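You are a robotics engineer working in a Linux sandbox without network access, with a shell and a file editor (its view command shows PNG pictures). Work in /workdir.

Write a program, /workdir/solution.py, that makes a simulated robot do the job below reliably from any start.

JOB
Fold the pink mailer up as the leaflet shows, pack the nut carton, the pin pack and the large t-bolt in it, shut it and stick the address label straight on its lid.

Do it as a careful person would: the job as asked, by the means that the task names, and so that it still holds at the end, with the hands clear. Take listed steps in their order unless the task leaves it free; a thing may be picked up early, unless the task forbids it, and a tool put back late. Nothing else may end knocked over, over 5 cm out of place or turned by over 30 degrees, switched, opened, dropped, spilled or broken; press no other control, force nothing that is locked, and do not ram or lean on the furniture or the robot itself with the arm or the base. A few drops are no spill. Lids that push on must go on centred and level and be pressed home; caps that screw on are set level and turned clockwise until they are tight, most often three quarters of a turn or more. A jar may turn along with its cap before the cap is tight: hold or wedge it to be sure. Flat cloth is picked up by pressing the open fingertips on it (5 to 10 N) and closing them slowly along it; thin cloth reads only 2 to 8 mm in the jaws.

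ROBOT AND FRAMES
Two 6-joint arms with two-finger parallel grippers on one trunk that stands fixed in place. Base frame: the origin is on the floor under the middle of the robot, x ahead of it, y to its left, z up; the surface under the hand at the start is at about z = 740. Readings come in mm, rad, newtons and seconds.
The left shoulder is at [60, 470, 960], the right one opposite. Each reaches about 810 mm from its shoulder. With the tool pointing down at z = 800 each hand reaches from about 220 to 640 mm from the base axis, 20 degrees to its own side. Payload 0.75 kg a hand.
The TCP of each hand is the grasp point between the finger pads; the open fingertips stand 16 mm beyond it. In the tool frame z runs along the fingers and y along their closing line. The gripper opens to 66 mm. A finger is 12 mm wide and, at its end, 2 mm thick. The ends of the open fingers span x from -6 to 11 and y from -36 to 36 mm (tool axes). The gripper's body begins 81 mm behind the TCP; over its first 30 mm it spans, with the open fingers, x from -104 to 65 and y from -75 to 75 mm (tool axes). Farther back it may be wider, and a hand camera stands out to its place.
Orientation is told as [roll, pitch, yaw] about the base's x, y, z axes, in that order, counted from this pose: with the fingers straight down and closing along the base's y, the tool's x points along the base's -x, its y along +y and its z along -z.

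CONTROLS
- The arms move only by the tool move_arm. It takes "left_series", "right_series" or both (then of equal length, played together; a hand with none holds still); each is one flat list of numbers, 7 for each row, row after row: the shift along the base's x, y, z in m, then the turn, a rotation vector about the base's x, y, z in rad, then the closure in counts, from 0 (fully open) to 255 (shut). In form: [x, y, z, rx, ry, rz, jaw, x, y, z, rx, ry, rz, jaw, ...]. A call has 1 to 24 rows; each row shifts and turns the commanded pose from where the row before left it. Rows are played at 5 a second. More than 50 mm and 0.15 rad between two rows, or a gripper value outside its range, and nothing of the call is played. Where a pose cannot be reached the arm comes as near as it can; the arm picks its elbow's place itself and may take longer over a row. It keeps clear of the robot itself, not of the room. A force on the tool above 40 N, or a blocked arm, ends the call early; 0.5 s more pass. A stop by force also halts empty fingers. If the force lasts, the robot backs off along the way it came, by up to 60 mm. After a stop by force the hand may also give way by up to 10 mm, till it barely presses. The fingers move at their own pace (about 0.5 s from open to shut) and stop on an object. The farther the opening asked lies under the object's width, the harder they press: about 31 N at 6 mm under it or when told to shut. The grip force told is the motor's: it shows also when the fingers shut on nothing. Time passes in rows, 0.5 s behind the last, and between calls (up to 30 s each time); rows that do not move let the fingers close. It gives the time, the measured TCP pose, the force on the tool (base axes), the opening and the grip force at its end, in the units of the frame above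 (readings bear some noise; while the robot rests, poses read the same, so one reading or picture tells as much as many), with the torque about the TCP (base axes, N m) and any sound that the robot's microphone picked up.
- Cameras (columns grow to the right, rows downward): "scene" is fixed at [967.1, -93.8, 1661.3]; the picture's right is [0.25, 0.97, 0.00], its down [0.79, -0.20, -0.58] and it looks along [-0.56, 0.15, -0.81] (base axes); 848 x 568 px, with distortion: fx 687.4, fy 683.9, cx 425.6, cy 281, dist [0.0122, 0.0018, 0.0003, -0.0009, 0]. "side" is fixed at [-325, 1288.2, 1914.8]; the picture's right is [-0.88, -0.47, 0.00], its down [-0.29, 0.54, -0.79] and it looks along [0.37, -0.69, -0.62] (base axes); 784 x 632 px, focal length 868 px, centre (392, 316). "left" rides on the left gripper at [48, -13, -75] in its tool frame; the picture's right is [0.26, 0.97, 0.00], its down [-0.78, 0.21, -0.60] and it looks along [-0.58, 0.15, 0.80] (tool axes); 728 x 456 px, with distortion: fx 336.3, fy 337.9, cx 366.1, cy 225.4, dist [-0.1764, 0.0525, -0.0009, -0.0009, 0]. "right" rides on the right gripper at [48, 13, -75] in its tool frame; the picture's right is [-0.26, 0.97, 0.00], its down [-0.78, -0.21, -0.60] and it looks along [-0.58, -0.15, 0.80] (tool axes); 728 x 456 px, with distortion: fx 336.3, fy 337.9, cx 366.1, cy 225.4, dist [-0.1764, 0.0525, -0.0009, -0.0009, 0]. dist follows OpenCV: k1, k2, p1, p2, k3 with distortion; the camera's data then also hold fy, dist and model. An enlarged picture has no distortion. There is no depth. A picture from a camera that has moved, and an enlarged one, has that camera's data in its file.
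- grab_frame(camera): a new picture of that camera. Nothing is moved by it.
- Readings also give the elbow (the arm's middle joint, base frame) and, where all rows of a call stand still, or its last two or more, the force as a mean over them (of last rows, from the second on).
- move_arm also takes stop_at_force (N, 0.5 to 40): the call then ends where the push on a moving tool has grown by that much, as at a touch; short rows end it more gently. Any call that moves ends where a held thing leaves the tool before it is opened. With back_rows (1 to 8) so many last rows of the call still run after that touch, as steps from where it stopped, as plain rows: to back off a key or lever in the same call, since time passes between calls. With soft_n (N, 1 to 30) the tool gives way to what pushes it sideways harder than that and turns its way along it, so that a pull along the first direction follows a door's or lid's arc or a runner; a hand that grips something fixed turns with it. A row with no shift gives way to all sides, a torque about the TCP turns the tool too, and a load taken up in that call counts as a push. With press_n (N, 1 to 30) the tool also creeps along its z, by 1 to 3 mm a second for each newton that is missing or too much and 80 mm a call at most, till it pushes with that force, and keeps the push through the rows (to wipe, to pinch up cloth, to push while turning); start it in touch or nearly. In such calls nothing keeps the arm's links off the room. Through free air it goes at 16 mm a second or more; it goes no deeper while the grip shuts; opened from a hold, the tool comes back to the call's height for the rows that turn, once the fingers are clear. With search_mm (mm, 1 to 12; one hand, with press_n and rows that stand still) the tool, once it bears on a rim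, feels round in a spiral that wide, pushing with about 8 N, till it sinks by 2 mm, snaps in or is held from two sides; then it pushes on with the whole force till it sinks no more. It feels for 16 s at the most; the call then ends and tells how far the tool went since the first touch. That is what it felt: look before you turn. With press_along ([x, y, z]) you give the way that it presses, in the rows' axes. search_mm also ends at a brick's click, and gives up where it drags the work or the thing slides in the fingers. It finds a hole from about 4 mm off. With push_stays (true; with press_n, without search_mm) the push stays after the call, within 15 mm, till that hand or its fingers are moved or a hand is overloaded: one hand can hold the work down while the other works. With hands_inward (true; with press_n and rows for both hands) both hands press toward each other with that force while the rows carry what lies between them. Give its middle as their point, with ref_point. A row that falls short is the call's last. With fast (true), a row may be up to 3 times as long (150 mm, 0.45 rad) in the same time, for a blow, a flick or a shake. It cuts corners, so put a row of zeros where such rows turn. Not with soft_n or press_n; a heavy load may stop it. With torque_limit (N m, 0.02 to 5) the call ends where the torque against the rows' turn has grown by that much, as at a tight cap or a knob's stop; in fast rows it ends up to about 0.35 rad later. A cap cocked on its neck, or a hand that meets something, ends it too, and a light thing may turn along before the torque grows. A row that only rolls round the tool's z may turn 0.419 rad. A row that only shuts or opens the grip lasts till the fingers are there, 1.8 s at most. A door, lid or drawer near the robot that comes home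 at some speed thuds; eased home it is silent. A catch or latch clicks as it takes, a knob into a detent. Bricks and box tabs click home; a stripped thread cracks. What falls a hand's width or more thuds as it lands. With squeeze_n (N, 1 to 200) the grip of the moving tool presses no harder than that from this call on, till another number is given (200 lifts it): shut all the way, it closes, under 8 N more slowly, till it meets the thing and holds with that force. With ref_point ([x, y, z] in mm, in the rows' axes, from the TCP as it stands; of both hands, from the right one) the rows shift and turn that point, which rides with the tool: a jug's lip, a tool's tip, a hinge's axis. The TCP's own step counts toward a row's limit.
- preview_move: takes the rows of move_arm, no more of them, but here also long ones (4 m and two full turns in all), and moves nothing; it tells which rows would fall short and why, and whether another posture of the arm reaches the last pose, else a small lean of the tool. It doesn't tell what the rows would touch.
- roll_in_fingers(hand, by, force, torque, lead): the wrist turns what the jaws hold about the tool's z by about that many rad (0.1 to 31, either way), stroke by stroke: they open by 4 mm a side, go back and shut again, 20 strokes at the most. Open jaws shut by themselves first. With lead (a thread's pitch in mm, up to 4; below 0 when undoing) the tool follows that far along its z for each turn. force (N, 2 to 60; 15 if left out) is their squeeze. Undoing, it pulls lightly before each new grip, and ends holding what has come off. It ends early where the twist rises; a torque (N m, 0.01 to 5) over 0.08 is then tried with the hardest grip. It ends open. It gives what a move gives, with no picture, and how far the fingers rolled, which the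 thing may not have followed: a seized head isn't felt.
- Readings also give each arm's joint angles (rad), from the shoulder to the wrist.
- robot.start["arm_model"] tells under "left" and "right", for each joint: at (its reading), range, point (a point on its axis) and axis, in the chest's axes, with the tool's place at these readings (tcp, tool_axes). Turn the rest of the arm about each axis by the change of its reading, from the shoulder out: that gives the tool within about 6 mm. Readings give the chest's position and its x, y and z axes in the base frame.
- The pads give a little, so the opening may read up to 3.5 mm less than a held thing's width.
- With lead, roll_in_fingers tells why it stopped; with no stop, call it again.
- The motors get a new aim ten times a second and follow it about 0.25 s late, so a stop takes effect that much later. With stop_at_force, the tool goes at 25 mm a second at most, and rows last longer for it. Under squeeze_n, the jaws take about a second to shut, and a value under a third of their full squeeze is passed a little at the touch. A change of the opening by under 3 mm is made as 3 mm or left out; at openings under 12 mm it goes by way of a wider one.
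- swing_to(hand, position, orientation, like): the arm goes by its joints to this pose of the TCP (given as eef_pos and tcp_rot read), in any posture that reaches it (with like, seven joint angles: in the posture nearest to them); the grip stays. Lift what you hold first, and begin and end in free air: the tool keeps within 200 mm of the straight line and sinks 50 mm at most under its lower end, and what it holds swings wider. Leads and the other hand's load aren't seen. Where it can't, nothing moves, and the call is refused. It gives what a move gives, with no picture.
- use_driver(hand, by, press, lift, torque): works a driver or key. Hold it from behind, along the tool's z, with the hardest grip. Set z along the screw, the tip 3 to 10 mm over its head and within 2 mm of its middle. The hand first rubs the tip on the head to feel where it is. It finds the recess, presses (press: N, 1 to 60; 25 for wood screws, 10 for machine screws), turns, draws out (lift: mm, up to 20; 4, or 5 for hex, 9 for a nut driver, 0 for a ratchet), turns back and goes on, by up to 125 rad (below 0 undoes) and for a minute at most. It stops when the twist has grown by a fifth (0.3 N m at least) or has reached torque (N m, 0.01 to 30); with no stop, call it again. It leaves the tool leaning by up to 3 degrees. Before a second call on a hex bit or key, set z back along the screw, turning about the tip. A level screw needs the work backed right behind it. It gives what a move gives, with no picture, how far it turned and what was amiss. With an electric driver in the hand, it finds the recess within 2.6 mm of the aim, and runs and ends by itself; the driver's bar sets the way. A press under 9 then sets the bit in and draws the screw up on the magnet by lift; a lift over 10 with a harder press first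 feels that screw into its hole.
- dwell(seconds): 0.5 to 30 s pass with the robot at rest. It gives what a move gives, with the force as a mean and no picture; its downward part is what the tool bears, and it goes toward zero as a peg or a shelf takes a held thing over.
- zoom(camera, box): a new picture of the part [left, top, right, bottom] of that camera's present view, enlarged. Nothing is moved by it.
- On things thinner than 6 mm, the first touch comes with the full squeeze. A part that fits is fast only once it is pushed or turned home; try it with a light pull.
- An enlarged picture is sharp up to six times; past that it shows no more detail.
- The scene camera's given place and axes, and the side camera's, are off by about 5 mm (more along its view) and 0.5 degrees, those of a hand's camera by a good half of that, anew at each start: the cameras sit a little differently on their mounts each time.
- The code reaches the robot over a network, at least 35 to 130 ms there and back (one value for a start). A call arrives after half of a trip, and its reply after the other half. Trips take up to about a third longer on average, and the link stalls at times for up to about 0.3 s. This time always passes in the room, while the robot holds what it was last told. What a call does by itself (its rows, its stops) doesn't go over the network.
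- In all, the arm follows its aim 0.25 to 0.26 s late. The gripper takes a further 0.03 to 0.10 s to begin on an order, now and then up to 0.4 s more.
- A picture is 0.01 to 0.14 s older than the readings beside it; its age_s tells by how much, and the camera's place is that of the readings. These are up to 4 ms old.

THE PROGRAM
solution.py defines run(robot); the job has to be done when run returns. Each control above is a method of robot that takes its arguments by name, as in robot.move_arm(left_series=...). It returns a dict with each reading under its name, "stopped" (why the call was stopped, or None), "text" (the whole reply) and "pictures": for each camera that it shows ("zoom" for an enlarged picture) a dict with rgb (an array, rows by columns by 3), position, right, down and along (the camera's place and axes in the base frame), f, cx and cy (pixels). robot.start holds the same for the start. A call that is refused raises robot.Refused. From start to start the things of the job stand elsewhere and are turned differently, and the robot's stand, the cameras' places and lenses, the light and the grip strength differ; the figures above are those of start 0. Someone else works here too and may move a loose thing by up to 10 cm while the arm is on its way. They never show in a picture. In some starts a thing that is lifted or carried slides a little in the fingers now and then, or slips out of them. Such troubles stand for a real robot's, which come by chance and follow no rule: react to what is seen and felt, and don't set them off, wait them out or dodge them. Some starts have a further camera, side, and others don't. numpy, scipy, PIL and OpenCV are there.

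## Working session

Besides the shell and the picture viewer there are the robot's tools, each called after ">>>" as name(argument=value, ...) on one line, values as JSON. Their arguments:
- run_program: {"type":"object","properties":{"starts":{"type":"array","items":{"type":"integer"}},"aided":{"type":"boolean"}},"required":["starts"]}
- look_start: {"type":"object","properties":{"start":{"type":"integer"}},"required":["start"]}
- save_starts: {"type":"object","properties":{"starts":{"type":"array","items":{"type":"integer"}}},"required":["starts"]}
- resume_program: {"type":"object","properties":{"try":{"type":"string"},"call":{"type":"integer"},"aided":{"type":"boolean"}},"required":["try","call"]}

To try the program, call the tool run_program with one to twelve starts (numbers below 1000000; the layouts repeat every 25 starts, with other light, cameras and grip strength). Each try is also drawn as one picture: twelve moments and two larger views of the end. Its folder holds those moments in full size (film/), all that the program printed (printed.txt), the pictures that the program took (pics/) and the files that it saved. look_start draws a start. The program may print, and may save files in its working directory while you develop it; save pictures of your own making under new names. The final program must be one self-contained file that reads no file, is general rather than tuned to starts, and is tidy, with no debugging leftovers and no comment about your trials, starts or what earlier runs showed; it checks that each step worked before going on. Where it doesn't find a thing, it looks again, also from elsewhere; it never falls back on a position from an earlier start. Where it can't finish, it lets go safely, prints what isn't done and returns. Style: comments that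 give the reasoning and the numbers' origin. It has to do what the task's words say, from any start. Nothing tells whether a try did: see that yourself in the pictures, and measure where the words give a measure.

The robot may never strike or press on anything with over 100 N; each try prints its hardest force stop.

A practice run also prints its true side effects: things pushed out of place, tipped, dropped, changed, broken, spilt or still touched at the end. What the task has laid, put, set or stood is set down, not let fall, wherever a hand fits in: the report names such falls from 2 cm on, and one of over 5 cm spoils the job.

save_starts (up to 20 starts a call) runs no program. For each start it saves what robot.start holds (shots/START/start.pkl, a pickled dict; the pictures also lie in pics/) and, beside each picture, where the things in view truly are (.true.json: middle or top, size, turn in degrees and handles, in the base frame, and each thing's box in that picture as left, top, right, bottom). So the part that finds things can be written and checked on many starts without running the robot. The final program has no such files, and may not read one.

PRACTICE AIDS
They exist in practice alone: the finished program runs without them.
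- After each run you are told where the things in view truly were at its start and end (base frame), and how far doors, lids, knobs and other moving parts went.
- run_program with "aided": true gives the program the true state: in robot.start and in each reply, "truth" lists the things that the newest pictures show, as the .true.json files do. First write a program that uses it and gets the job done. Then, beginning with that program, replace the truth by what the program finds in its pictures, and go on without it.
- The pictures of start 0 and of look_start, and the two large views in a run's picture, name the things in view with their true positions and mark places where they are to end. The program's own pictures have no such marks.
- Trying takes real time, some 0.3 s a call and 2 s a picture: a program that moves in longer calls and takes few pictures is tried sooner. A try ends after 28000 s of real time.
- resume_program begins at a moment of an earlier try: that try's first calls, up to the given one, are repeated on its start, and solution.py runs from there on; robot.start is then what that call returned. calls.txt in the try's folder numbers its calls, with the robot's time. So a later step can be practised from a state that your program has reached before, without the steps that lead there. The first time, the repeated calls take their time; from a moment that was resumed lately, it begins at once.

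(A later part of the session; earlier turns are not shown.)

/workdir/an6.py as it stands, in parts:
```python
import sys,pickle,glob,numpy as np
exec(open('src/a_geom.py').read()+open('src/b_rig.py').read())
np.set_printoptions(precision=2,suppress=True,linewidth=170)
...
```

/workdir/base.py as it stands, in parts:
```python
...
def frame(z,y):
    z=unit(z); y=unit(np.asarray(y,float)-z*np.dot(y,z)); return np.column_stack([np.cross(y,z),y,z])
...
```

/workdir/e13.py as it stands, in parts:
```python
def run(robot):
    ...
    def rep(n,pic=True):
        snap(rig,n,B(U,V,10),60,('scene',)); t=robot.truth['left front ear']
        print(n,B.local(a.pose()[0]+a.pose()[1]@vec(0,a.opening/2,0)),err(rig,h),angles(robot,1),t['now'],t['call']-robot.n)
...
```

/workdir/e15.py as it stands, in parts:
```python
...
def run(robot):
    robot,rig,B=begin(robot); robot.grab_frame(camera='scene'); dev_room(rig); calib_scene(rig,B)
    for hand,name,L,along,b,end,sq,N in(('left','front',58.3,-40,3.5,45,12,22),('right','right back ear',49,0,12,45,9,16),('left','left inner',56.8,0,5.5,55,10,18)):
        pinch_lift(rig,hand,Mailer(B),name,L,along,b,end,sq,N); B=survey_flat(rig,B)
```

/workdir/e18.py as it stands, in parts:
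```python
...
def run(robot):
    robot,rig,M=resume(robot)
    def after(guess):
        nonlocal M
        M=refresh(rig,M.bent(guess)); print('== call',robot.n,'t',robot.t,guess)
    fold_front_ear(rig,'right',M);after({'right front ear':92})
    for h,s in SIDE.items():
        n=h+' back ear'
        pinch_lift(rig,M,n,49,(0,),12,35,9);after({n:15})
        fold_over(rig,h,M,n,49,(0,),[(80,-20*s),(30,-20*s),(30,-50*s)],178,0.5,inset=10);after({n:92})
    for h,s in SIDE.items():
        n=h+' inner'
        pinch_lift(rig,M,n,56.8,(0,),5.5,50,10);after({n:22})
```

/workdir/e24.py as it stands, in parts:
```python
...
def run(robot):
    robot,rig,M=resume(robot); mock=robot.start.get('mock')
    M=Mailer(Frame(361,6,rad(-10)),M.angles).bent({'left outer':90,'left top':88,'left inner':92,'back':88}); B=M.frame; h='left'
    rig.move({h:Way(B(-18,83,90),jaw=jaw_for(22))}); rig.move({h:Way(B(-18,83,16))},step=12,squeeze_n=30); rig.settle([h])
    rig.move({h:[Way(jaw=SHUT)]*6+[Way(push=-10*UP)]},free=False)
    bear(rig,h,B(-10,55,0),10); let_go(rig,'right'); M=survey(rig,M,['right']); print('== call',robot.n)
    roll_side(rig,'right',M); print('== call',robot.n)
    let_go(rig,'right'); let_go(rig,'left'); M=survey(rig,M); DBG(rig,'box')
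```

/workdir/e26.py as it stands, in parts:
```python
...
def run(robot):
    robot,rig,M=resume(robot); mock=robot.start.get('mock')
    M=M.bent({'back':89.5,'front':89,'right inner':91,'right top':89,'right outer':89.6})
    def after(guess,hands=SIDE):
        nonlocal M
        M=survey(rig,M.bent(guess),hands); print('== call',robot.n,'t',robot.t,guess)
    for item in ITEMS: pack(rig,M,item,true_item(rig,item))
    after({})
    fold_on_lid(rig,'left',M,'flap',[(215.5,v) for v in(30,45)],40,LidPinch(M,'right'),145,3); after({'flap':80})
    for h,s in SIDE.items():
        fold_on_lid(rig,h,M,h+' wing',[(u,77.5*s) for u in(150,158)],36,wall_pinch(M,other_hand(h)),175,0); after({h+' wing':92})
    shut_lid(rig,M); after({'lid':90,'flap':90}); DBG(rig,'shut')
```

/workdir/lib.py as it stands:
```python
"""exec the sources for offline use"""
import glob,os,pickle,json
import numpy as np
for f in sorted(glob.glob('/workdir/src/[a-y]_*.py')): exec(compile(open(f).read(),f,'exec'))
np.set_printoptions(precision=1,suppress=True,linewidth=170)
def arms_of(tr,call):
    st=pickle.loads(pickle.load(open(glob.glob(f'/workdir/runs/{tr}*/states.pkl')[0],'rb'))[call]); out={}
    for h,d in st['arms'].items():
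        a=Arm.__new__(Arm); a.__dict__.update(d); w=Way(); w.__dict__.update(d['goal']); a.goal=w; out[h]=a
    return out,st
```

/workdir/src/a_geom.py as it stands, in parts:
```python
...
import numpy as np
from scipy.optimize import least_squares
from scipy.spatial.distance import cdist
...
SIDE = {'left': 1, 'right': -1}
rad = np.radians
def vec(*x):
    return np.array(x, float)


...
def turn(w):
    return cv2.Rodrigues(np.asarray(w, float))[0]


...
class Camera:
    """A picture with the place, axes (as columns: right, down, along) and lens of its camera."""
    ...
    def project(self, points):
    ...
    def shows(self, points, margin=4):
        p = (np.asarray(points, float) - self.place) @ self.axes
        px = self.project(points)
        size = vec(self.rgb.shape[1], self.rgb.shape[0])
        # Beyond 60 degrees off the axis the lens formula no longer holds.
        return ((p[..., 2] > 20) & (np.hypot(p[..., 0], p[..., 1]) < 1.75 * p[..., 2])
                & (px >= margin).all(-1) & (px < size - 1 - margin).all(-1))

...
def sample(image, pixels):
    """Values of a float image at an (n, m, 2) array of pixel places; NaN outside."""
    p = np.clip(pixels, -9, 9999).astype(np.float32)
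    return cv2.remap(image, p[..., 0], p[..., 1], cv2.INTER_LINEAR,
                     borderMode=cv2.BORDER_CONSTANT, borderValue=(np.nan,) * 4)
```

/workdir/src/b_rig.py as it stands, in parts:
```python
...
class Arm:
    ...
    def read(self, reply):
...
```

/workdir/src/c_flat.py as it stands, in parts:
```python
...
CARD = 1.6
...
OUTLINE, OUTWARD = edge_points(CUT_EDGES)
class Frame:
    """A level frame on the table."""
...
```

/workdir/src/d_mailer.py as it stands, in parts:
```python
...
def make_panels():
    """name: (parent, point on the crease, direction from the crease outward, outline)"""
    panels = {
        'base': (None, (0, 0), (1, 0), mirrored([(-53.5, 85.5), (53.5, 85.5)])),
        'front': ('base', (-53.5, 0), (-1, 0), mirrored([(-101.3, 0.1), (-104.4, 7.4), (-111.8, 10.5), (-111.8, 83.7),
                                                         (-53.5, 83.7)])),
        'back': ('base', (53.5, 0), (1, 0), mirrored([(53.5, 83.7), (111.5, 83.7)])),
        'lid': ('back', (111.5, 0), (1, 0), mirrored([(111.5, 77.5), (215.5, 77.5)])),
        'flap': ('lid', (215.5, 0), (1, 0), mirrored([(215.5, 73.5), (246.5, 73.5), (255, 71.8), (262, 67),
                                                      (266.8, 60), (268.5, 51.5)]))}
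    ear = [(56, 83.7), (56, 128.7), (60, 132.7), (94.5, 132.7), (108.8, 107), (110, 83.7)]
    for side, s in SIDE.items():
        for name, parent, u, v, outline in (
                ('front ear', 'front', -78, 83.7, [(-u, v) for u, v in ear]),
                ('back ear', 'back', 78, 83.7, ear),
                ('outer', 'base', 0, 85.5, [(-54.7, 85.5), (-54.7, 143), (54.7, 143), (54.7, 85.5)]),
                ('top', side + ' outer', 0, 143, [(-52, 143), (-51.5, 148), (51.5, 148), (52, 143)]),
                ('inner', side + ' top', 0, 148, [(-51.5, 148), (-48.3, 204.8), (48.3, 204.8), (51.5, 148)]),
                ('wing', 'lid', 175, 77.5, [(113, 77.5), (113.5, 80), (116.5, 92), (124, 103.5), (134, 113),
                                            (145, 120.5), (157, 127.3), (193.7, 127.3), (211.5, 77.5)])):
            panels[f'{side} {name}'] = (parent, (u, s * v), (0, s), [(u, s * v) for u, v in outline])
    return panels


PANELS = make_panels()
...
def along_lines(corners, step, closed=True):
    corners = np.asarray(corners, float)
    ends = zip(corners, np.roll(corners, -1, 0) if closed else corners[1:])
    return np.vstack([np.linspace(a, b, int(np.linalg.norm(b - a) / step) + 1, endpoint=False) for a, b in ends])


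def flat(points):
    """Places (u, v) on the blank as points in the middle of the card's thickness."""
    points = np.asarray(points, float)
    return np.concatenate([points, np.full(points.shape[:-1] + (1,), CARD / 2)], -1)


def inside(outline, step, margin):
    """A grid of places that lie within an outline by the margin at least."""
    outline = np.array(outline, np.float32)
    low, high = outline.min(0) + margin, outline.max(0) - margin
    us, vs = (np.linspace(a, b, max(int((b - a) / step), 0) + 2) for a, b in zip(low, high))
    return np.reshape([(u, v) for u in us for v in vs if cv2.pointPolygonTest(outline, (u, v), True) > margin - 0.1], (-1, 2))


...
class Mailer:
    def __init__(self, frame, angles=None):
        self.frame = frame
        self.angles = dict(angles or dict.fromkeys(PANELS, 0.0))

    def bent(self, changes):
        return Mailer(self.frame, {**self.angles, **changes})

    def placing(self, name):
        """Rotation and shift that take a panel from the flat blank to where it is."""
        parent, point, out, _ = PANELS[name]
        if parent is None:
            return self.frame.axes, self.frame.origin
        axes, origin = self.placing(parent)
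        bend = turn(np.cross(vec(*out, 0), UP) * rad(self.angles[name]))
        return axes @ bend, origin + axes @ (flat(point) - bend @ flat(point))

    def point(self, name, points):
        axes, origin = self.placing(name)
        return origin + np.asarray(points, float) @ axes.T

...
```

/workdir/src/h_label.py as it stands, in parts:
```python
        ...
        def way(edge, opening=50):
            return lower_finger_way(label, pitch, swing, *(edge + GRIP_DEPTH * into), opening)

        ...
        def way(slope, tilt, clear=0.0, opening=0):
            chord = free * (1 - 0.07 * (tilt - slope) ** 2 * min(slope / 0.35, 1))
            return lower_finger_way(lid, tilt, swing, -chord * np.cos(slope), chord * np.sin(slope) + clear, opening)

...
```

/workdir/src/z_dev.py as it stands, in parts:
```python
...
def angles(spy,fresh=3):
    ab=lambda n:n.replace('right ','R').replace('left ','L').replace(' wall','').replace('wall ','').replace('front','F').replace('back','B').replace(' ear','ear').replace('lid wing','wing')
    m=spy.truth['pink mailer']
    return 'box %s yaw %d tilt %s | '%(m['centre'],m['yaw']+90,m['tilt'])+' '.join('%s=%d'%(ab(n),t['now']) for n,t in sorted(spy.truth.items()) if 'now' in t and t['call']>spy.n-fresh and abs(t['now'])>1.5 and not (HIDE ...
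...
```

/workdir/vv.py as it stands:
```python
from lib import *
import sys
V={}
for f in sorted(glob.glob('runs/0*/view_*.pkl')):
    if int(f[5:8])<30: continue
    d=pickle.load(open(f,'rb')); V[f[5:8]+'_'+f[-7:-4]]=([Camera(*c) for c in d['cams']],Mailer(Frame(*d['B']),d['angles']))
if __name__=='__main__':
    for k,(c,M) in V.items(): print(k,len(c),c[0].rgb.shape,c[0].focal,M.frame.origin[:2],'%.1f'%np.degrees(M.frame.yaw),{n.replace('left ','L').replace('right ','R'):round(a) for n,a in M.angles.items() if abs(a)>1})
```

```bash
cd /workdir; cat an9.py | head -30; cat > an20.py <<'E'
from lib import *
def truth(s):
    T={}
    for f in glob.glob(f'shots/{s}/pics/*.true.json'):
        for t in json.load(open(f))['things']: T[t['name']]=t
    return T
def start(s): return pickle.load(open(f'shots/{s}/start.pkl','rb'))
def tframe(T): m=T['pink mailer']; return Frame(*m['centre'][:2],rad(m['yaw']+90))
if __name__=='__main__':
  for s in range(25):
    T=truth(s); B=tframe(T); S=start(s); out=''
    for n,p in S['pictures'].items():
        c=Camera(p); P=B(flat(np.vstack([inside(PANELS[k][3],8,12) for k in('base','lid','back','left outer','right outer')])))
        Q=B(OUTLINE+25*OUTWARD); Q=Q[Q[:,0]>260]
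        r=[]
        for X in P,Q:
            X=X[c.shows(X)]
            if len(X)<20: r.append(None); continue
            v=sample(c.rgb.astype(np.float32),c.project(X)[None])[0]; v=v[v.mean(1)>70]
            if len(v)<10: r.append(None); continue
            l=np.log(v+4); r.append(np.r_[np.median(l[:,0]-l[:,1]),np.median(l[:,2]-l[:,1]),np.median(v.mean(1))])
        if r[0] is not None and r[1] is not None: out+=' %s P(%.2f %.2f %3d) T(%.2f %.2f %3d)'%(n[:2],*r[0],*r[1])
    print(s,out)
E
python3 an20.py
```

```text
from lib import *
import glob
def truth(s):
    D={}
    for f in glob.glob(f'shots/{s}/pics/*.true.json'):
        T=json.load(open(f)); T=T if isinstance(T,list) else T['things']
        for t in T: D[t['name']]=t
    return D
if __name__=='__main__':
  for s in range(25):
    D=truth(s); l=D.get('address label'); m=D['pink mailer']; n=D.get('nut carton'); I=lambda x:np.array(x).astype(int).tolist()
    print(s,'label',l and (I(l['centre']),int(l['yaw']+90)),'blank',I(m['centre'][:2]),int(m['yaw']+90),'carton',n and (I(n['centre'][:2]),int(n['yaw']-90)))
0  sc P(0.28 0.05 138) T(0.16 -0.30 129) ri P(0.30 0.08 131) T(0.19 -0.24 126) le P(0.30 0.03 174) T(0.19 -0.27 179) si P(0.30 0.05 151) T(0.18 -0.29 142)
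1  sc P(0.33 0.02 139) T(0.20 -0.33 124) ri P(0.34 0.02 143) T(0.22 -0.33 131) le P(0.30 0.02 178) T(0.18 -0.30 154) si P(0.32 0.03 141) T(0.20 -0.32 120)
2  sc P(0.33 0.06 150) T(0.21 -0.29 144) ri P(0.32 0.07 158) T(0.20 -0.27 155) le P(0.31 0.07 159) T(0.29 0.06 168) si P(0.33 0.07 159) T(0.21 -0.29 153)
3  sc P(0.40 0.01 105) T(0.28 -0.35  88) ri P(0.36 0.01 118) T(0.29 -0.09 114) si P(0.40 -0.00 127) T(0.27 -0.33 100)
4  sc P(0.32 0.04 167) T(0.20 -0.29 164) ri P(0.32 0.01 143) T(0.21 -0.29 146) si P(0.34 0.05 152) T(0.22 -0.29 148)
5  sc P(0.32 0.09 150) T(0.20 -0.27 143) ri P(0.34 0.06 140) T(0.21 -0.27 142) le P(0.31 0.07 151) T(0.19 -0.26 137) si P(0.33 0.06 139) T(0.20 -0.29 138)
6  sc P(0.34 0.06 128) T(0.22 -0.29 112) ri P(0.33 0.09 123) T(0.20 -0.24 129) le P(0.32 0.09 138) T(0.21 -0.27 128) si P(0.31 0.09 146) T(0.19 -0.23 154)
7  sc P(0.29 0.07 162) T(0.17 -0.25 149) ri P(0.26 0.10 136) T(0.18 -0.06 130) le P(0.26 0.13 173) T(0.15 -0.20 173) si P(0.28 0.06 166) T(0.15 -0.25 156)
8  sc P(0.52 -0.01 121) T(0.40 -0.36 117) ri P(0.36 0.07 103) T(0.24 -0.27  97) le P(0.36 0.07 123) T(0.22 -0.28 136) si P(0.37 0.07 111) T(0.24 -0.28 108)
9  sc P(0.31 0.06 155) T(0.18 -0.24 138) ri P(0.23 0.09 136) T(0.11 -0.24 134) le P(0.32 0.04 147) T(0.20 -0.27 149) si P(0.24 0.10 147) T(0.12 -0.24 139)
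10  sc P(0.31 0.05 174) T(0.18 -0.26 144) ri P(0.27 0.09 161) T(0.16 -0.21 168) le P(0.31 0.08 190) T(0.19 -0.23 164) si P(0.33 0.03 151) T(0.22 -0.27 134)
11  sc P(0.29 0.10 162) T(0.17 -0.21 142) ri P(0.31 0.09 179) T(0.19 -0.24 159) le P(0.32 0.07 179) T(0.21 -0.25 162) si P(0.34 0.08 166) T(0.22 -0.26 143)
12  sc P(0.32 0.07 162) T(0.27 -0.25  84) ri P(0.34 0.04 151) T(0.29 -0.29 102) si P(0.30 0.09 188) T(0.23 -0.26 106)
13  sc P(0.35 -0.00 171) T(0.25 -0.37 116) ri P(0.36 -0.01 102) T(0.23 -0.37  97) le P(0.34 0.02 142) T(0.24 -0.28 118) si P(0.42 -0.06 173) T(0.32 -0.41 117)
14  sc P(0.28 0.08 184) T(0.17 -0.26 160) ri P(0.34 0.05 181) T(0.23 -0.26 158) le P(0.32 0.06 197) T(0.22 -0.26 162) si P(0.29 0.08 188) T(0.18 -0.26 158)
15  sc P(0.32 0.02 149) T(0.19 -0.32 139) ri P(0.31 0.02 174) T(0.20 -0.29 159) si P(0.33 0.01 145) T(0.21 -0.34 128)
16  sc P(0.31 0.08 157) T(0.18 -0.25 144) ri P(0.31 0.11 145) T(0.18 -0.23 138) si P(0.31 0.08 148) T(0.19 -0.25 137)
17  sc P(0.39 0.01 161) T(0.27 -0.35 155) ri P(0.36 0.04 128) T(0.23 -0.31 126) le P(0.33 0.03 151) T(0.21 -0.30 147) si P(0.37 0.03 148) T(0.24 -0.31 145)
18  sc P(0.32 0.03 176) T(0.20 -0.28 138) ri P(0.36 0.00 148) T(0.24 -0.31 144) le P(0.33 0.01 174) T(0.23 -0.29 115) si P(0.31 0.03 179) T(0.19 -0.28 136)
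19  sc P(0.34 0.04 186) T(0.22 -0.27 169) ri P(0.24 0.06 221) T(0.18 -0.25 206) le P(0.31 0.05 210) T(0.21 -0.25 174) si P(0.32 0.06 187) T(0.20 -0.26 171)
20  sc P(0.33 0.06 181) T(0.22 -0.25 182) ri P(0.29 0.11 177) T(0.18 -0.20 177) si P(0.27 0.10 178) T(0.15 -0.21 176)
21  sc P(0.30 0.10 196) T(0.19 -0.23 175) ri P(0.28 0.12 192) T(0.17 -0.20 167) le P(0.24 0.11 199) T(0.15 -0.19 174) si P(0.30 0.09 183) T(0.19 -0.24 162)
22  sc P(0.31 0.02 140) T(0.19 -0.33 126) ri P(0.31 0.04 152) T(0.18 -0.29 135) le P(0.28 0.02 167) T(0.18 -0.29 147) si P(0.30 0.03 161) T(0.18 -0.31 148)
23  sc P(0.28 0.06 180) T(0.17 -0.28 166) ri P(0.28 0.10 169) T(0.17 -0.22 172) le P(0.31 0.08 201) T(0.21 -0.24 186) si P(0.30 0.08 152) T(0.19 -0.25 142)
24  sc P(0.37 0.02 157) T(0.26 -0.34 112) ri P(0.37 0.03 124) T(0.25 -0.31 100) le P(0.35 0.03 142) T(0.24 -0.32 136) si P(0.37 0.03 146) T(0.25 -0.31 104)
```

```bash
cd /workdir; python3 - <<'E'
from vv import *
ims=[]
for k in('030_260','044_646','045_662'):
    ims.append(np.hstack([c.rgb for c in V[k][0]]))
cv2.imwrite('v/a.png',np.vstack(ims)[...,::-1])
E
```

```text
(no output)
```

View /workdir/v/a.png

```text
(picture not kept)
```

```bash
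cd /workdir
python3 - <<'E'
import re
s=open('src/d_mailer.py').read()
old=s[s.index("    def placing(self, name):"):s.index("    def point(self, name, points):")]
new='''    def placing(self, name):
        """Rotation and shift that take a panel from the flat blank to where it is."""
        if name not in self.placings:
            parent, point, (u, v), _ = PANELS[name]
            axes, origin = self.placing(parent)
            bend, point = turn(vec(v, -u, 0) * rad(self.angles[name])), vec(*point, CARD / 2)
            self.placings[name] = axes @ bend, origin + axes @ (point - bend @ point)
        return self.placings[name]

'''
s=s.replace(old,new).replace("dict.fromkeys(PANELS, 0.0))\n","dict.fromkeys(PANELS, 0.0))\n        self.placings = {'base': (frame.axes, frame.origin)}\n")
open('src/d_mailer.py','w').write(s)
s=open('src/a_geom.py').read()
s=s.replace("from scipy.optimize import least_squares","from scipy.optimize import least_squares, minimize")
open('src/a_geom.py','w').write(s)
E
cat > src/d_see.py <<'E'


# ---------------------------------------------------------------------------------------------
# Seeing the mailer: its model is moved and bent till it covers the pink of the pictures and its
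# edges lie on theirs.
# ---------------------------------------------------------------------------------------------
def colours(rgb, blur):
    """Logarithms of brightness, of magenta against green and of blue against red. Shade shifts only
    the first. In any light the second is about 0.37 on the card and 0 or less on all else."""
    r, g, b = np.log(cv2.GaussianBlur(rgb.astype(np.float32), (0, 0), blur) + 6).transpose(2, 0, 1)
    return np.dstack([(r + g + b) / 3, r + b - 2 * g, b - r])


def panel_map():
    """The number of the panel at each millimetre of the blank, counted from u = -130 and v = -220."""
    numbers = np.full((440, 420), -1, np.int16)
    for i, panel in enumerate(PANELS.values()):
        cv2.fillPoly(numbers, [np.round(np.add(panel[3], (130, 220))).astype(np.int32)], i)
    return numbers


def panel_edges(step=6.0):
    """Short pieces of all the panels' outlines: panel number, middle, and half the piece as a vector."""
    pieces = []
    for i, panel in enumerate(PANELS.values()):
        ends = along_lines(panel[3], step)
        half = (np.roll(ends, -1, 0) - ends) / 2
        pieces.append(np.column_stack([np.full(len(ends), i), flat(ends + half), half, 0 * half[:, 0]]))
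    pieces = np.vstack(pieces)
    return pieces[:, 0].astype(int), pieces[:, 1:4], pieces[:, 4:]


PANEL_MAP = panel_map()
EDGE_PANEL, EDGE_MIDDLE, EDGE_HALF = panel_edges()
CORNERS = [flat(panel[3]) for panel in PANELS.values()]


class Sight:
    """A picture prepared for comparing with the model of the mailer. Scores are in mm of edge."""

    def __init__(self, camera, near):
        self.camera = camera
        self.scale = camera.focal[0] / np.linalg.norm(near - camera.place)
        light, magenta, _ = colours(camera.rgb, 1.2).transpose(2, 0, 1)
        # The robot is black, and what it hides counts neither way.
        self.pink = (np.clip((magenta - 0.19) / 0.08, -1, 1) * np.clip((light - 3.3) / 0.9, 0.15, 1))[::2, ::2].copy()
        self.slopes = {}

    def silhouette(self, mailer):
        mask = np.zeros(self.pink.shape, np.uint8)
        corners = self.camera.project(np.vstack([mailer.point(*each) for each in zip(PANELS, CORNERS)]))
        corners = np.round(8 * corners.clip(-3000, 3000)).astype(np.int32)
        for polygon in np.split(corners, np.cumsum([len(c) for c in CORNERS])[:-1]):
            cv2.fillPoly(mask, [polygon], 1, shift=4)
        return mask

    def overlap(self, mailer):
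        """4 square millimetres of pink under the model weigh as much as 1 mm of edge."""
        mask = self.silhouette(mailer)
        return cv2.mean(self.pink, mask)[0] * cv2.countNonZero(mask) / self.scale ** 2

    def edges(self, mailer, blur):
        """For each piece of edge: the length of it that is in sight, and how sharp an edge lies there (0 to 1)."""
        if blur not in self.slopes:
            c = colours(self.camera.rgb, max(blur * self.scale, 0.7)) * np.float32((1, 1.5, 0.7))
            self.slopes[blur] = [cv2.Sobel(c, -1, *d) * np.float32(max(blur * self.scale, 1) / 8) for d in ((1, 0), (0, 1))]
        axes, origin = map(np.array, zip(*map(mailer.placing, PANELS)))
        middle = origin[EDGE_PANEL] + np.einsum('nij,nj->ni', axes[EDGE_PANEL], EDGE_MIDDLE)
        half = np.einsum('nij,nj->ni', axes[EDGE_PANEL], EDGE_HALF)
        eye = np.einsum('pi,pij->pj', self.camera.place - origin, axes)[:, None]
        rays = (middle - self.camera.place) @ axes
        reach = (CARD / 2 - eye[..., 2]) / (rays[..., 2] + 1e-9)
        u, v = ((eye[..., k] + reach * rays[..., k] + shift).clip(0, 419).astype(int) for k, shift in ((0, 130.5), (1, 220.5)))
        hidden = ((PANEL_MAP[v, u] == np.arange(len(PANELS))[:, None]) & (reach < 0.988)).any(0)
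        pixels = self.camera.project(middle)
        along = self.camera.project(middle + half) - pixels
        length = np.linalg.norm(along, axis=1) + 1e-6
        c, s = (along / length[:, None]).T[..., None]
        dx, dy = (sample(slope, pixels[None])[0] for slope in self.slopes[blur])
        across, lengthwise = (((dy * c - dx * s) ** 2).sum(1), ((dx * c + dy * s) ** 2).sum(1))
        sharp = np.sqrt(across) / (np.sqrt(across) + 3 * np.sqrt(lengthwise) + 0.08)
        return np.where(hidden | np.isnan(sharp), 0, 2 * length / self.scale), np.nan_to_num(sharp)

    def score(self, mailer, blur):
        length, sharp = self.edges(mailer, blur)
        return 0.25 * self.overlap(mailer) + length @ (sharp - 0.15)


def moved(mailer, x):
    """The mailer shifted by x[0] and x[1] and turned by x[2], which is in mm at a radius of 100 mm."""
    return Mailer(Frame(*(mailer.frame.origin[:2] + x[:2]), mailer.frame.yaw + x[2] / 100), mailer.angles)


def climb(score, count, step, fine):
    """Where a score of `count` numbers is highest, from zeros on."""
    simplex = step * np.vstack([np.zeros(count), np.eye(count)])
    return minimize(lambda x: -score(x), simplex[0], method='Nelder-Mead',
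                    options=dict(initial_simplex=simplex, xatol=fine, fatol=np.inf, maxfev=40 * count)).x


def fit_mailer(cameras, mailer, loose):
    """The mailer as the pictures show it. `loose` gives the range of each angle that is not known."""
    sights = [Sight(camera, mailer.frame(0, 0, 40)) for camera in cameras]

    def score(m, blur):
        return sum(sight.score(m, blur) for sight in sights)

    def scan(m, name, angles, blur):
        return max((m.bent({name: a}) for a in angles), key=lambda m: score(m, blur))

    for rough in (15, 4):
        mailer = moved(mailer, climb(lambda x: sum(s.overlap(moved(mailer, x)) for s in sights), 3, rough, 1.5))
        for name, (low, high) in loose.items():
            mailer = scan(mailer, name, np.arange(low, high + 0.1, 3), 1.6)
    for blur, step in ((1.6, 1.5), (0.8, 0.8)):
        mailer = moved(mailer, climb(lambda x: score(moved(mailer, x), blur), 3, step, 0.25))
        for name in loose:
            mailer = scan(mailer, name, mailer.angles[name] + step * np.arange(-3, 4), blur)
    return mailer, sights
E
cat > t_fit.py <<'E'
from vv import *
import time
def draw(sight,M):
    im=sight.camera.rgb.copy(); L,S=sight.edges(M,.8)
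    ax,o=map(np.array,zip(*map(M.placing,PANELS))); P=o[EDGE_PANEL]+np.einsum('nij,nj->ni',ax[EDGE_PANEL],EDGE_MIDDLE)
    for p,l,s in zip(sight.camera.project(P),L,S):
        if l>0: cv2.circle(im,tuple(int(x) for x in p*4),5,(0,255,0) if s>.25 else (0,80,255),-1,cv2.LINE_AA,2)
    return im
R=dict(front=(60,110),back=(60,100),lid=(-10,95),flap=(-10,110))
for s in SIDE: R.update({s+' front ear':(0,130),s+' back ear':(0,130),s+' inner':(0,60),s+' wing':(-10,120)})
if __name__=='__main__':
  rng=np.random.default_rng(0); ims=[]
  for k,names in [('030_260',['front','left inner','right inner']),('030_260',['left front ear','right front ear']),('030_260',['left back ear','right back ear']),('032_312',['back']),('037_455',['right inner']),('037_505',['lid','flap']),('040_603',['flap']),('044_600',['flap']),('044_623',['left wing','right wing']),('044_646',['flap','left wing','right wing']),('040_683',['lid','flap']),('042_693',['lid']),('045_662',['lid','flap']),('045_695',['lid','flap']),('047_704',['lid'])]:
    cams,T=V[k]
    for rep in range(2):
        M=moved(T,rng.uniform(-15,15,3)).bent({n:np.clip(T.angles[n]+rng.uniform(-30,30),*R[n]) for n in names}); t=time.time()
        F,S=fit_mailer(cams,M,{n:R[n] for n in names})
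        print(k,(F.frame.origin-T.frame.origin)[:2],'%.1f'%np.degrees(F.frame.yaw-T.frame.yaw),{n:(round(F.angles[n]),round(T.angles[n])) for n in names},'%.1fs'%(time.time()-t))
    if k in('030_260','044_646','045_662') and k not in [i[0] for i in ims]: ims.append((k,np.hstack([draw(s,F) for s in S])))
  cv2.imwrite('v/a.png',np.vstack([i[1] for i in ims])[...,::-1])
E
python3 t_fit.py
```

```text
030_260 [-0.8 -0.1] -0.3 {'front': (82, 83), 'left inner': (19, 18), 'right inner': (18, 18)} 0.5s
030_260 [-0.7  0. ] -0.4 {'front': (82, 83), 'left inner': (20, 18), 'right inner': (18, 18)} 0.6s
030_260 [-0.9  0.1] -0.3 {'left front ear': (94, 95), 'right front ear': (94, 94)} 0.6s
030_260 [-1.   0.1] -0.3 {'left front ear': (94, 95), 'right front ear': (96, 94)} 0.6s
030_260 [-0.8  0.1] -0.3 {'left back ear': (96, 94), 'right back ear': (98, 95)} 0.6s
030_260 [-0.8  0.1] -0.3 {'left back ear': (95, 94), 'right back ear': (98, 95)} 0.6s
032_312 [-2.   0.1] -0.3 {'back': (90, 90)} 0.2s
032_312 [-1.9 -0. ] -0.3 {'back': (90, 90)} 0.1s
037_455 [-0.4  4. ] -0.1 {'right inner': (16, 18)} 0.2s
037_455 [-1.5 -0.6] 0.0 {'right inner': (22, 18)} 0.1s
037_505 [-0.8  0.4] 0.3 {'lid': (-2, -1), 'flap': (3, 0)} 0.5s
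037_505 [-0.2  0.7] 0.1 {'lid': (-1, -1), 'flap': (0, 0)} 0.5s
040_603 [-0.3  0.3] 0.3 {'flap': (82, 82)} 0.3s
040_603 [-0.4  0.3] 0.3 {'flap': (82, 82)} 0.3s
044_600 [-0.8  0.9] -0.0 {'flap': (64, 64)} 0.3s
044_600 [-0.8  1.1] -0.0 {'flap': (64, 64)} 0.3s
044_623 [-1.4  0.1] -0.3 {'left wing': (91, 88), 'right wing': (2, 0)} 0.5s
044_623 [-1.4 -0. ] -0.3 {'left wing': (91, 88), 'right wing': (2, 0)} 0.5s
044_646 [-0.5 -0. ] -0.6 {'flap': (64, 64), 'left wing': (92, 88), 'right wing': (87, 89)} 0.6s
044_646 [-0.6 -0.1] -0.7 {'flap': (64, 64), 'left wing': (92, 88), 'right wing': (88, 89)} 0.6s
040_683 [1.  0.1] -0.4 {'lid': (2, 4), 'flap': (66, 67)} 0.5s
040_683 [-0.2  0.1] -0.3 {'lid': (0, 4), 'flap': (69, 67)} 0.5s
042_693 [-2.   1.1] -0.5 {'lid': (80, 79)} 0.3s
042_693 [-2.1  1.2] -0.6 {'lid': (80, 79)} 0.3s
045_662 [-1.5  0.2] -0.5 {'lid': (41, 41), 'flap': (63, 63)} 0.5s
045_662 [-1.3  0.2] -0.6 {'lid': (41, 41), 'flap': (63, 63)} 0.5s
045_695 [-3.  1.] -0.3 {'lid': (54, 58), 'flap': (64, 63)} 0.4s
045_695 [-1.9  0.9] -0.3 {'lid': (55, 58), 'flap': (61, 63)} 0.5s
047_704 [-1.   0.6] -0.7 {'lid': (88, 91)} 0.3s
047_704 [-1.1  0.4] -0.7 {'lid': (88, 91)} 0.4s
```

View /workdir/v/a.png

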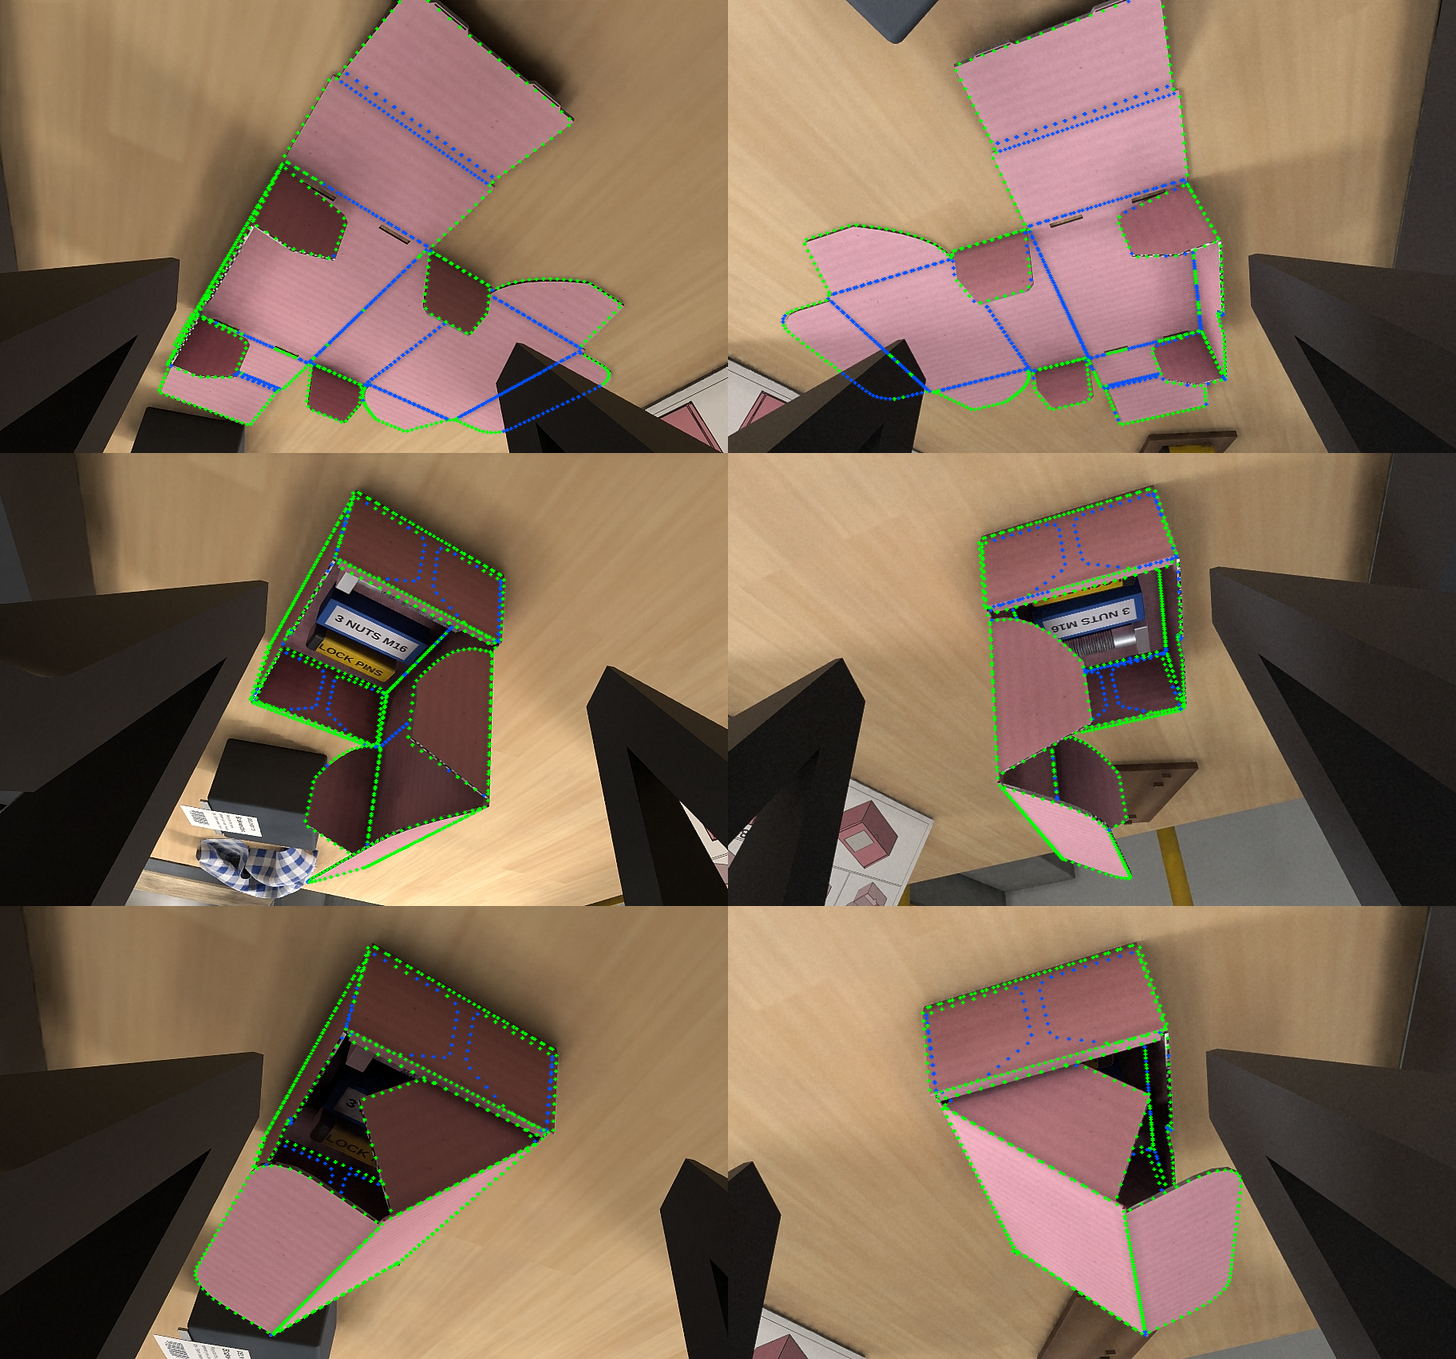

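```bash
cd /workdir; python3 - <<'E'
s=open('src/d_see.py').read()
s=s.replace("""        pieces.append(np.column_stack([np.full(len(ends), i), flat(ends + half), half, 0 * half[:, 0]]))
""","""        # The pieces lie on the two faces of the card by turns.
        face = CARD * (np.arange(len(ends)) % 2)
        pieces.append(np.column_stack([np.full(len(ends), i), ends + half, face, half, 0 * face]))
""").replace("step=6.0","step=4.0").replace("reach < 0.988","reach < 0.9995")
s=s.replace("""        mask = self.silhouette(mailer)
""","""        mask = self.silhouette(mailer)
""")
open('src/d_see.py','w').write(s)
E
python3 t_fit.py
```

```text
030_260 [-0.6  0.2] -0.3 {'front': (82, 83), 'left inner': (19, 18), 'right inner': (17, 18)} 0.6s
030_260 [-0.5  0.7] -0.3 {'front': (81, 83), 'left inner': (20, 18), 'right inner': (16, 18)} 0.6s
030_260 [-0.6  0.1] -0.2 {'left front ear': (96, 95), 'right front ear': (94, 94)} 0.6s
030_260 [-0.6  0. ] -0.2 {'left front ear': (96, 95), 'right front ear': (94, 94)} 0.6s
030_260 [-0.9  0.3] -0.2 {'left back ear': (96, 94), 'right back ear': (98, 95)} 0.6s
030_260 [-0.7 -0. ] -0.2 {'left back ear': (96, 94), 'right back ear': (98, 95)} 0.6s
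032_312 [-1.2  0.5] -0.0 {'back': (92, 90)} 0.1s
032_312 [-1.8  0.2] -0.0 {'back': (91, 90)} 0.2s
037_455 [0.2 5.9] -0.3 {'right inner': (13, 18)} 0.2s
037_455 [-1.3 -1.4] -0.3 {'right inner': (22, 18)} 0.2s
037_505 [-1.   0.5] 0.2 {'lid': (-2, -1), 'flap': (2, 0)} 0.5s
037_505 [-0.1  0.5] 0.4 {'lid': (-1, -1), 'flap': (1, 0)} 0.5s
040_603 [-0.1  0.3] 0.1 {'flap': (83, 82)} 0.3s
040_603 [-0.1  0.1] 0.1 {'flap': (83, 82)} 0.4s
044_600 [-0.8  0.9] -0.1 {'flap': (64, 64)} 0.3s
044_600 [-0.7  1. ] -0.0 {'flap': (64, 64)} 0.4s
044_623 [-1.3 -0. ] 0.0 {'left wing': (85, 88), 'right wing': (1, 0)} 0.7s
044_623 [-1.2 -0. ] -0.0 {'left wing': (86, 88), 'right wing': (1, 0)} 0.7s
044_646 [-0.5  0.2] -0.5 {'flap': (64, 64), 'left wing': (90, 88), 'right wing': (90, 89)} 0.9s
044_646 [-0.6  0.2] -0.4 {'flap': (64, 64), 'left wing': (90, 88), 'right wing': (90, 89)} 0.9s
040_683 [1.  0.2] -0.3 {'lid': (2, 4), 'flap': (67, 67)} 0.6s
040_683 [-0.6  0.6] -0.4 {'lid': (0, 4), 'flap': (70, 67)} 0.5s
042_693 [-1.9  1.1] -0.7 {'lid': (80, 79)} 0.4s
042_693 [-1.8  1.1] -0.8 {'lid': (80, 79)} 0.4s
045_662 [-1.4  0.5] -0.4 {'lid': (41, 41), 'flap': (64, 63)} 0.6s
045_662 [-1.5  0.5] -0.3 {'lid': (41, 41), 'flap': (64, 63)} 0.6s
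045_695 [-3.2  1.2] -0.2 {'lid': (54, 58), 'flap': (64, 63)} 0.6s
045_695 [-2.   1.2] -0.3 {'lid': (55, 58), 'flap': (62, 63)} 0.6s
047_704 [-0.8  1.3] -0.6 {'lid': (91, 91)} 0.3s
047_704 [-0.8  1.3] -0.6 {'lid': (91, 91)} 0.4s
```

```bash
cd /workdir; cat top.py; python3 - <<'E'
from an20 import *
names={}
for s in range(25):
    for n in truth(s): names[n]=names.get(n,0)+1
print(names)
for s in (0,13):
  for n,t in truth(s).items():
    if 'pink mailer ' not in n: print(s,{k:v for k,v in t.items() if k!='box'})
E
ls v/ | head -50
```

```text
import sys,pickle,numpy as np,cv2
exec(open('src/a_geom.py').read())
ims=[]
for s in map(int,sys.argv[1:]):
    st=pickle.load(open(f'shots/{s}/start.pkl','rb'));c=Camera(st['pictures']['scene'])
    X,Y=np.meshgrid(np.arange(900,0,-3.),np.arange(660,-660,-3.),indexing='ij')
    im=cv2.remap(c.rgb,*c.project(np.stack([X,Y,0*X+740],-1)).astype('f4').transpose(2,0,1),1)[...,::-1].copy()
    for x in range(100,900,100): cv2.line(im,(0,(900-x)//3),(8,(900-x)//3),(0,255,0))
    cv2.line(im,(220,0),(220,300),(0,255,0));cv2.putText(im,str(s),(10,20),0,.7,(0,255,255),2);ims.append(im)
while len(ims)%4: ims.append(0*ims[0])
cv2.imwrite('v/a.png',np.vstack([np.hstack(ims[i:i+4]) for i in range(0,len(ims),4)]))
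{'pink mailer': 25, 'nut carton': 25, 'pink mailer inside': 25, 'pin pack': 25, 'large t-bolt': 25, 'address label': 25, 'pink mailer front wall': 21, 'pink mailer right outer wall': 25, 'pink mailer back wall': 24, 'pink mailer right front ear': 19, 'pink mailer right wall top': 16, 'pink mailer right back ear': 15, 'pink mailer right inner wall': 12, 'pink mailer left outer wall': 21, 'pink mailer left front ear': 16, 'pink mailer left back ear': 14, 'pink mailer left wall top': 17, 'pink mailer left inner wall': 14, 'sample board': 14, 'pink mailer lid': 9, 'pink mailer right lid wing': 4, 'pink mailer left lid wing': 3, 'label feeder': 3, 'pink mailer tuck flap': 3}
0 {'name': 'pink mailer', 'centre': [361.0, 2.0, 741.0], 'size': [171.0, 107.0, 2.0], 'yaw': -93.0, 'tilt': 0, 'foot_top_z': [740.0, 742.0]}
0 {'name': 'nut carton', 'centre': [427.0, 401.0, 760.0], 'size': [30.0, 78.0, 17.0], 'yaw': 60.0, 'tilt': 0, 'foot_top_z': [752.0, 769.0]}
0 {'name': 'pin pack', 'centre': [395.0, 338.0, 761.0], 'size': [20.0, 70.0, 18.0], 'yaw': 60.0, 'tilt': 0, 'foot_top_z': [752.0, 770.0]}
0 {'name': 'large t-bolt', 'centre': [462.0, 461.0, 760.0], 'size': [34.0, 90.0, 16.0], 'yaw': 60.0, 'tilt': 0, 'foot_top_z': [752.0, 768.0]}
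0 {'name': 'address label', 'centre': [299.0, -318.0, 815.0], 'size': [60.0, 80.0, 0.0], 'yaw': -76.0, 'tilt': 0, 'foot_top_z': [814.0, 816.0]}
13 {'name': 'pink mailer', 'centre': [262.0, -201.0, 741.0], 'size': [171.0, 107.0, 2.0], 'yaw': -101.0, 'tilt': 0, 'foot_top_z': [740.0, 742.0]}
13 {'name': 'nut carton', 'centre': [395.0, 197.0, 760.0], 'size': [30.0, 78.0, 17.0], 'yaw': 138.0, 'tilt': 0, 'foot_top_z': [752.0, 769.0]}
13 {'name': 'pin pack', 'centre': [450.0, 153.0, 761.0], 'size': [20.0, 70.0, 18.0], 'yaw': 138.0, 'tilt': 0, 'foot_top_z': [752.0, 770.0]}
13 {'name': 'large t-bolt', 'centre': [343.0, 243.0, 760.0], 'size': [34.0, 90.0, 16.0], 'yaw': 138.0, 'tilt': 0, 'foot_top_z': [752.0, 768.0]}
13 {'name': 'address label', 'centre': [323.0, -430.0, 815.0], 'size': [60.0, 80.0, 0.0], 'yaw': -122.0, 'tilt': 0, 'foot_top_z': [814.0, 816.0]}
13 {'name': 'label feeder', 'centre': [360.0, -453.0, 777.0], 'size': [120.0, 118.0, 75.0], 'yaw': -122.0, 'tilt': 0, 'foot_top_z': [740.0, 815.0]}
a.png
b.png
blank_rect.png
```

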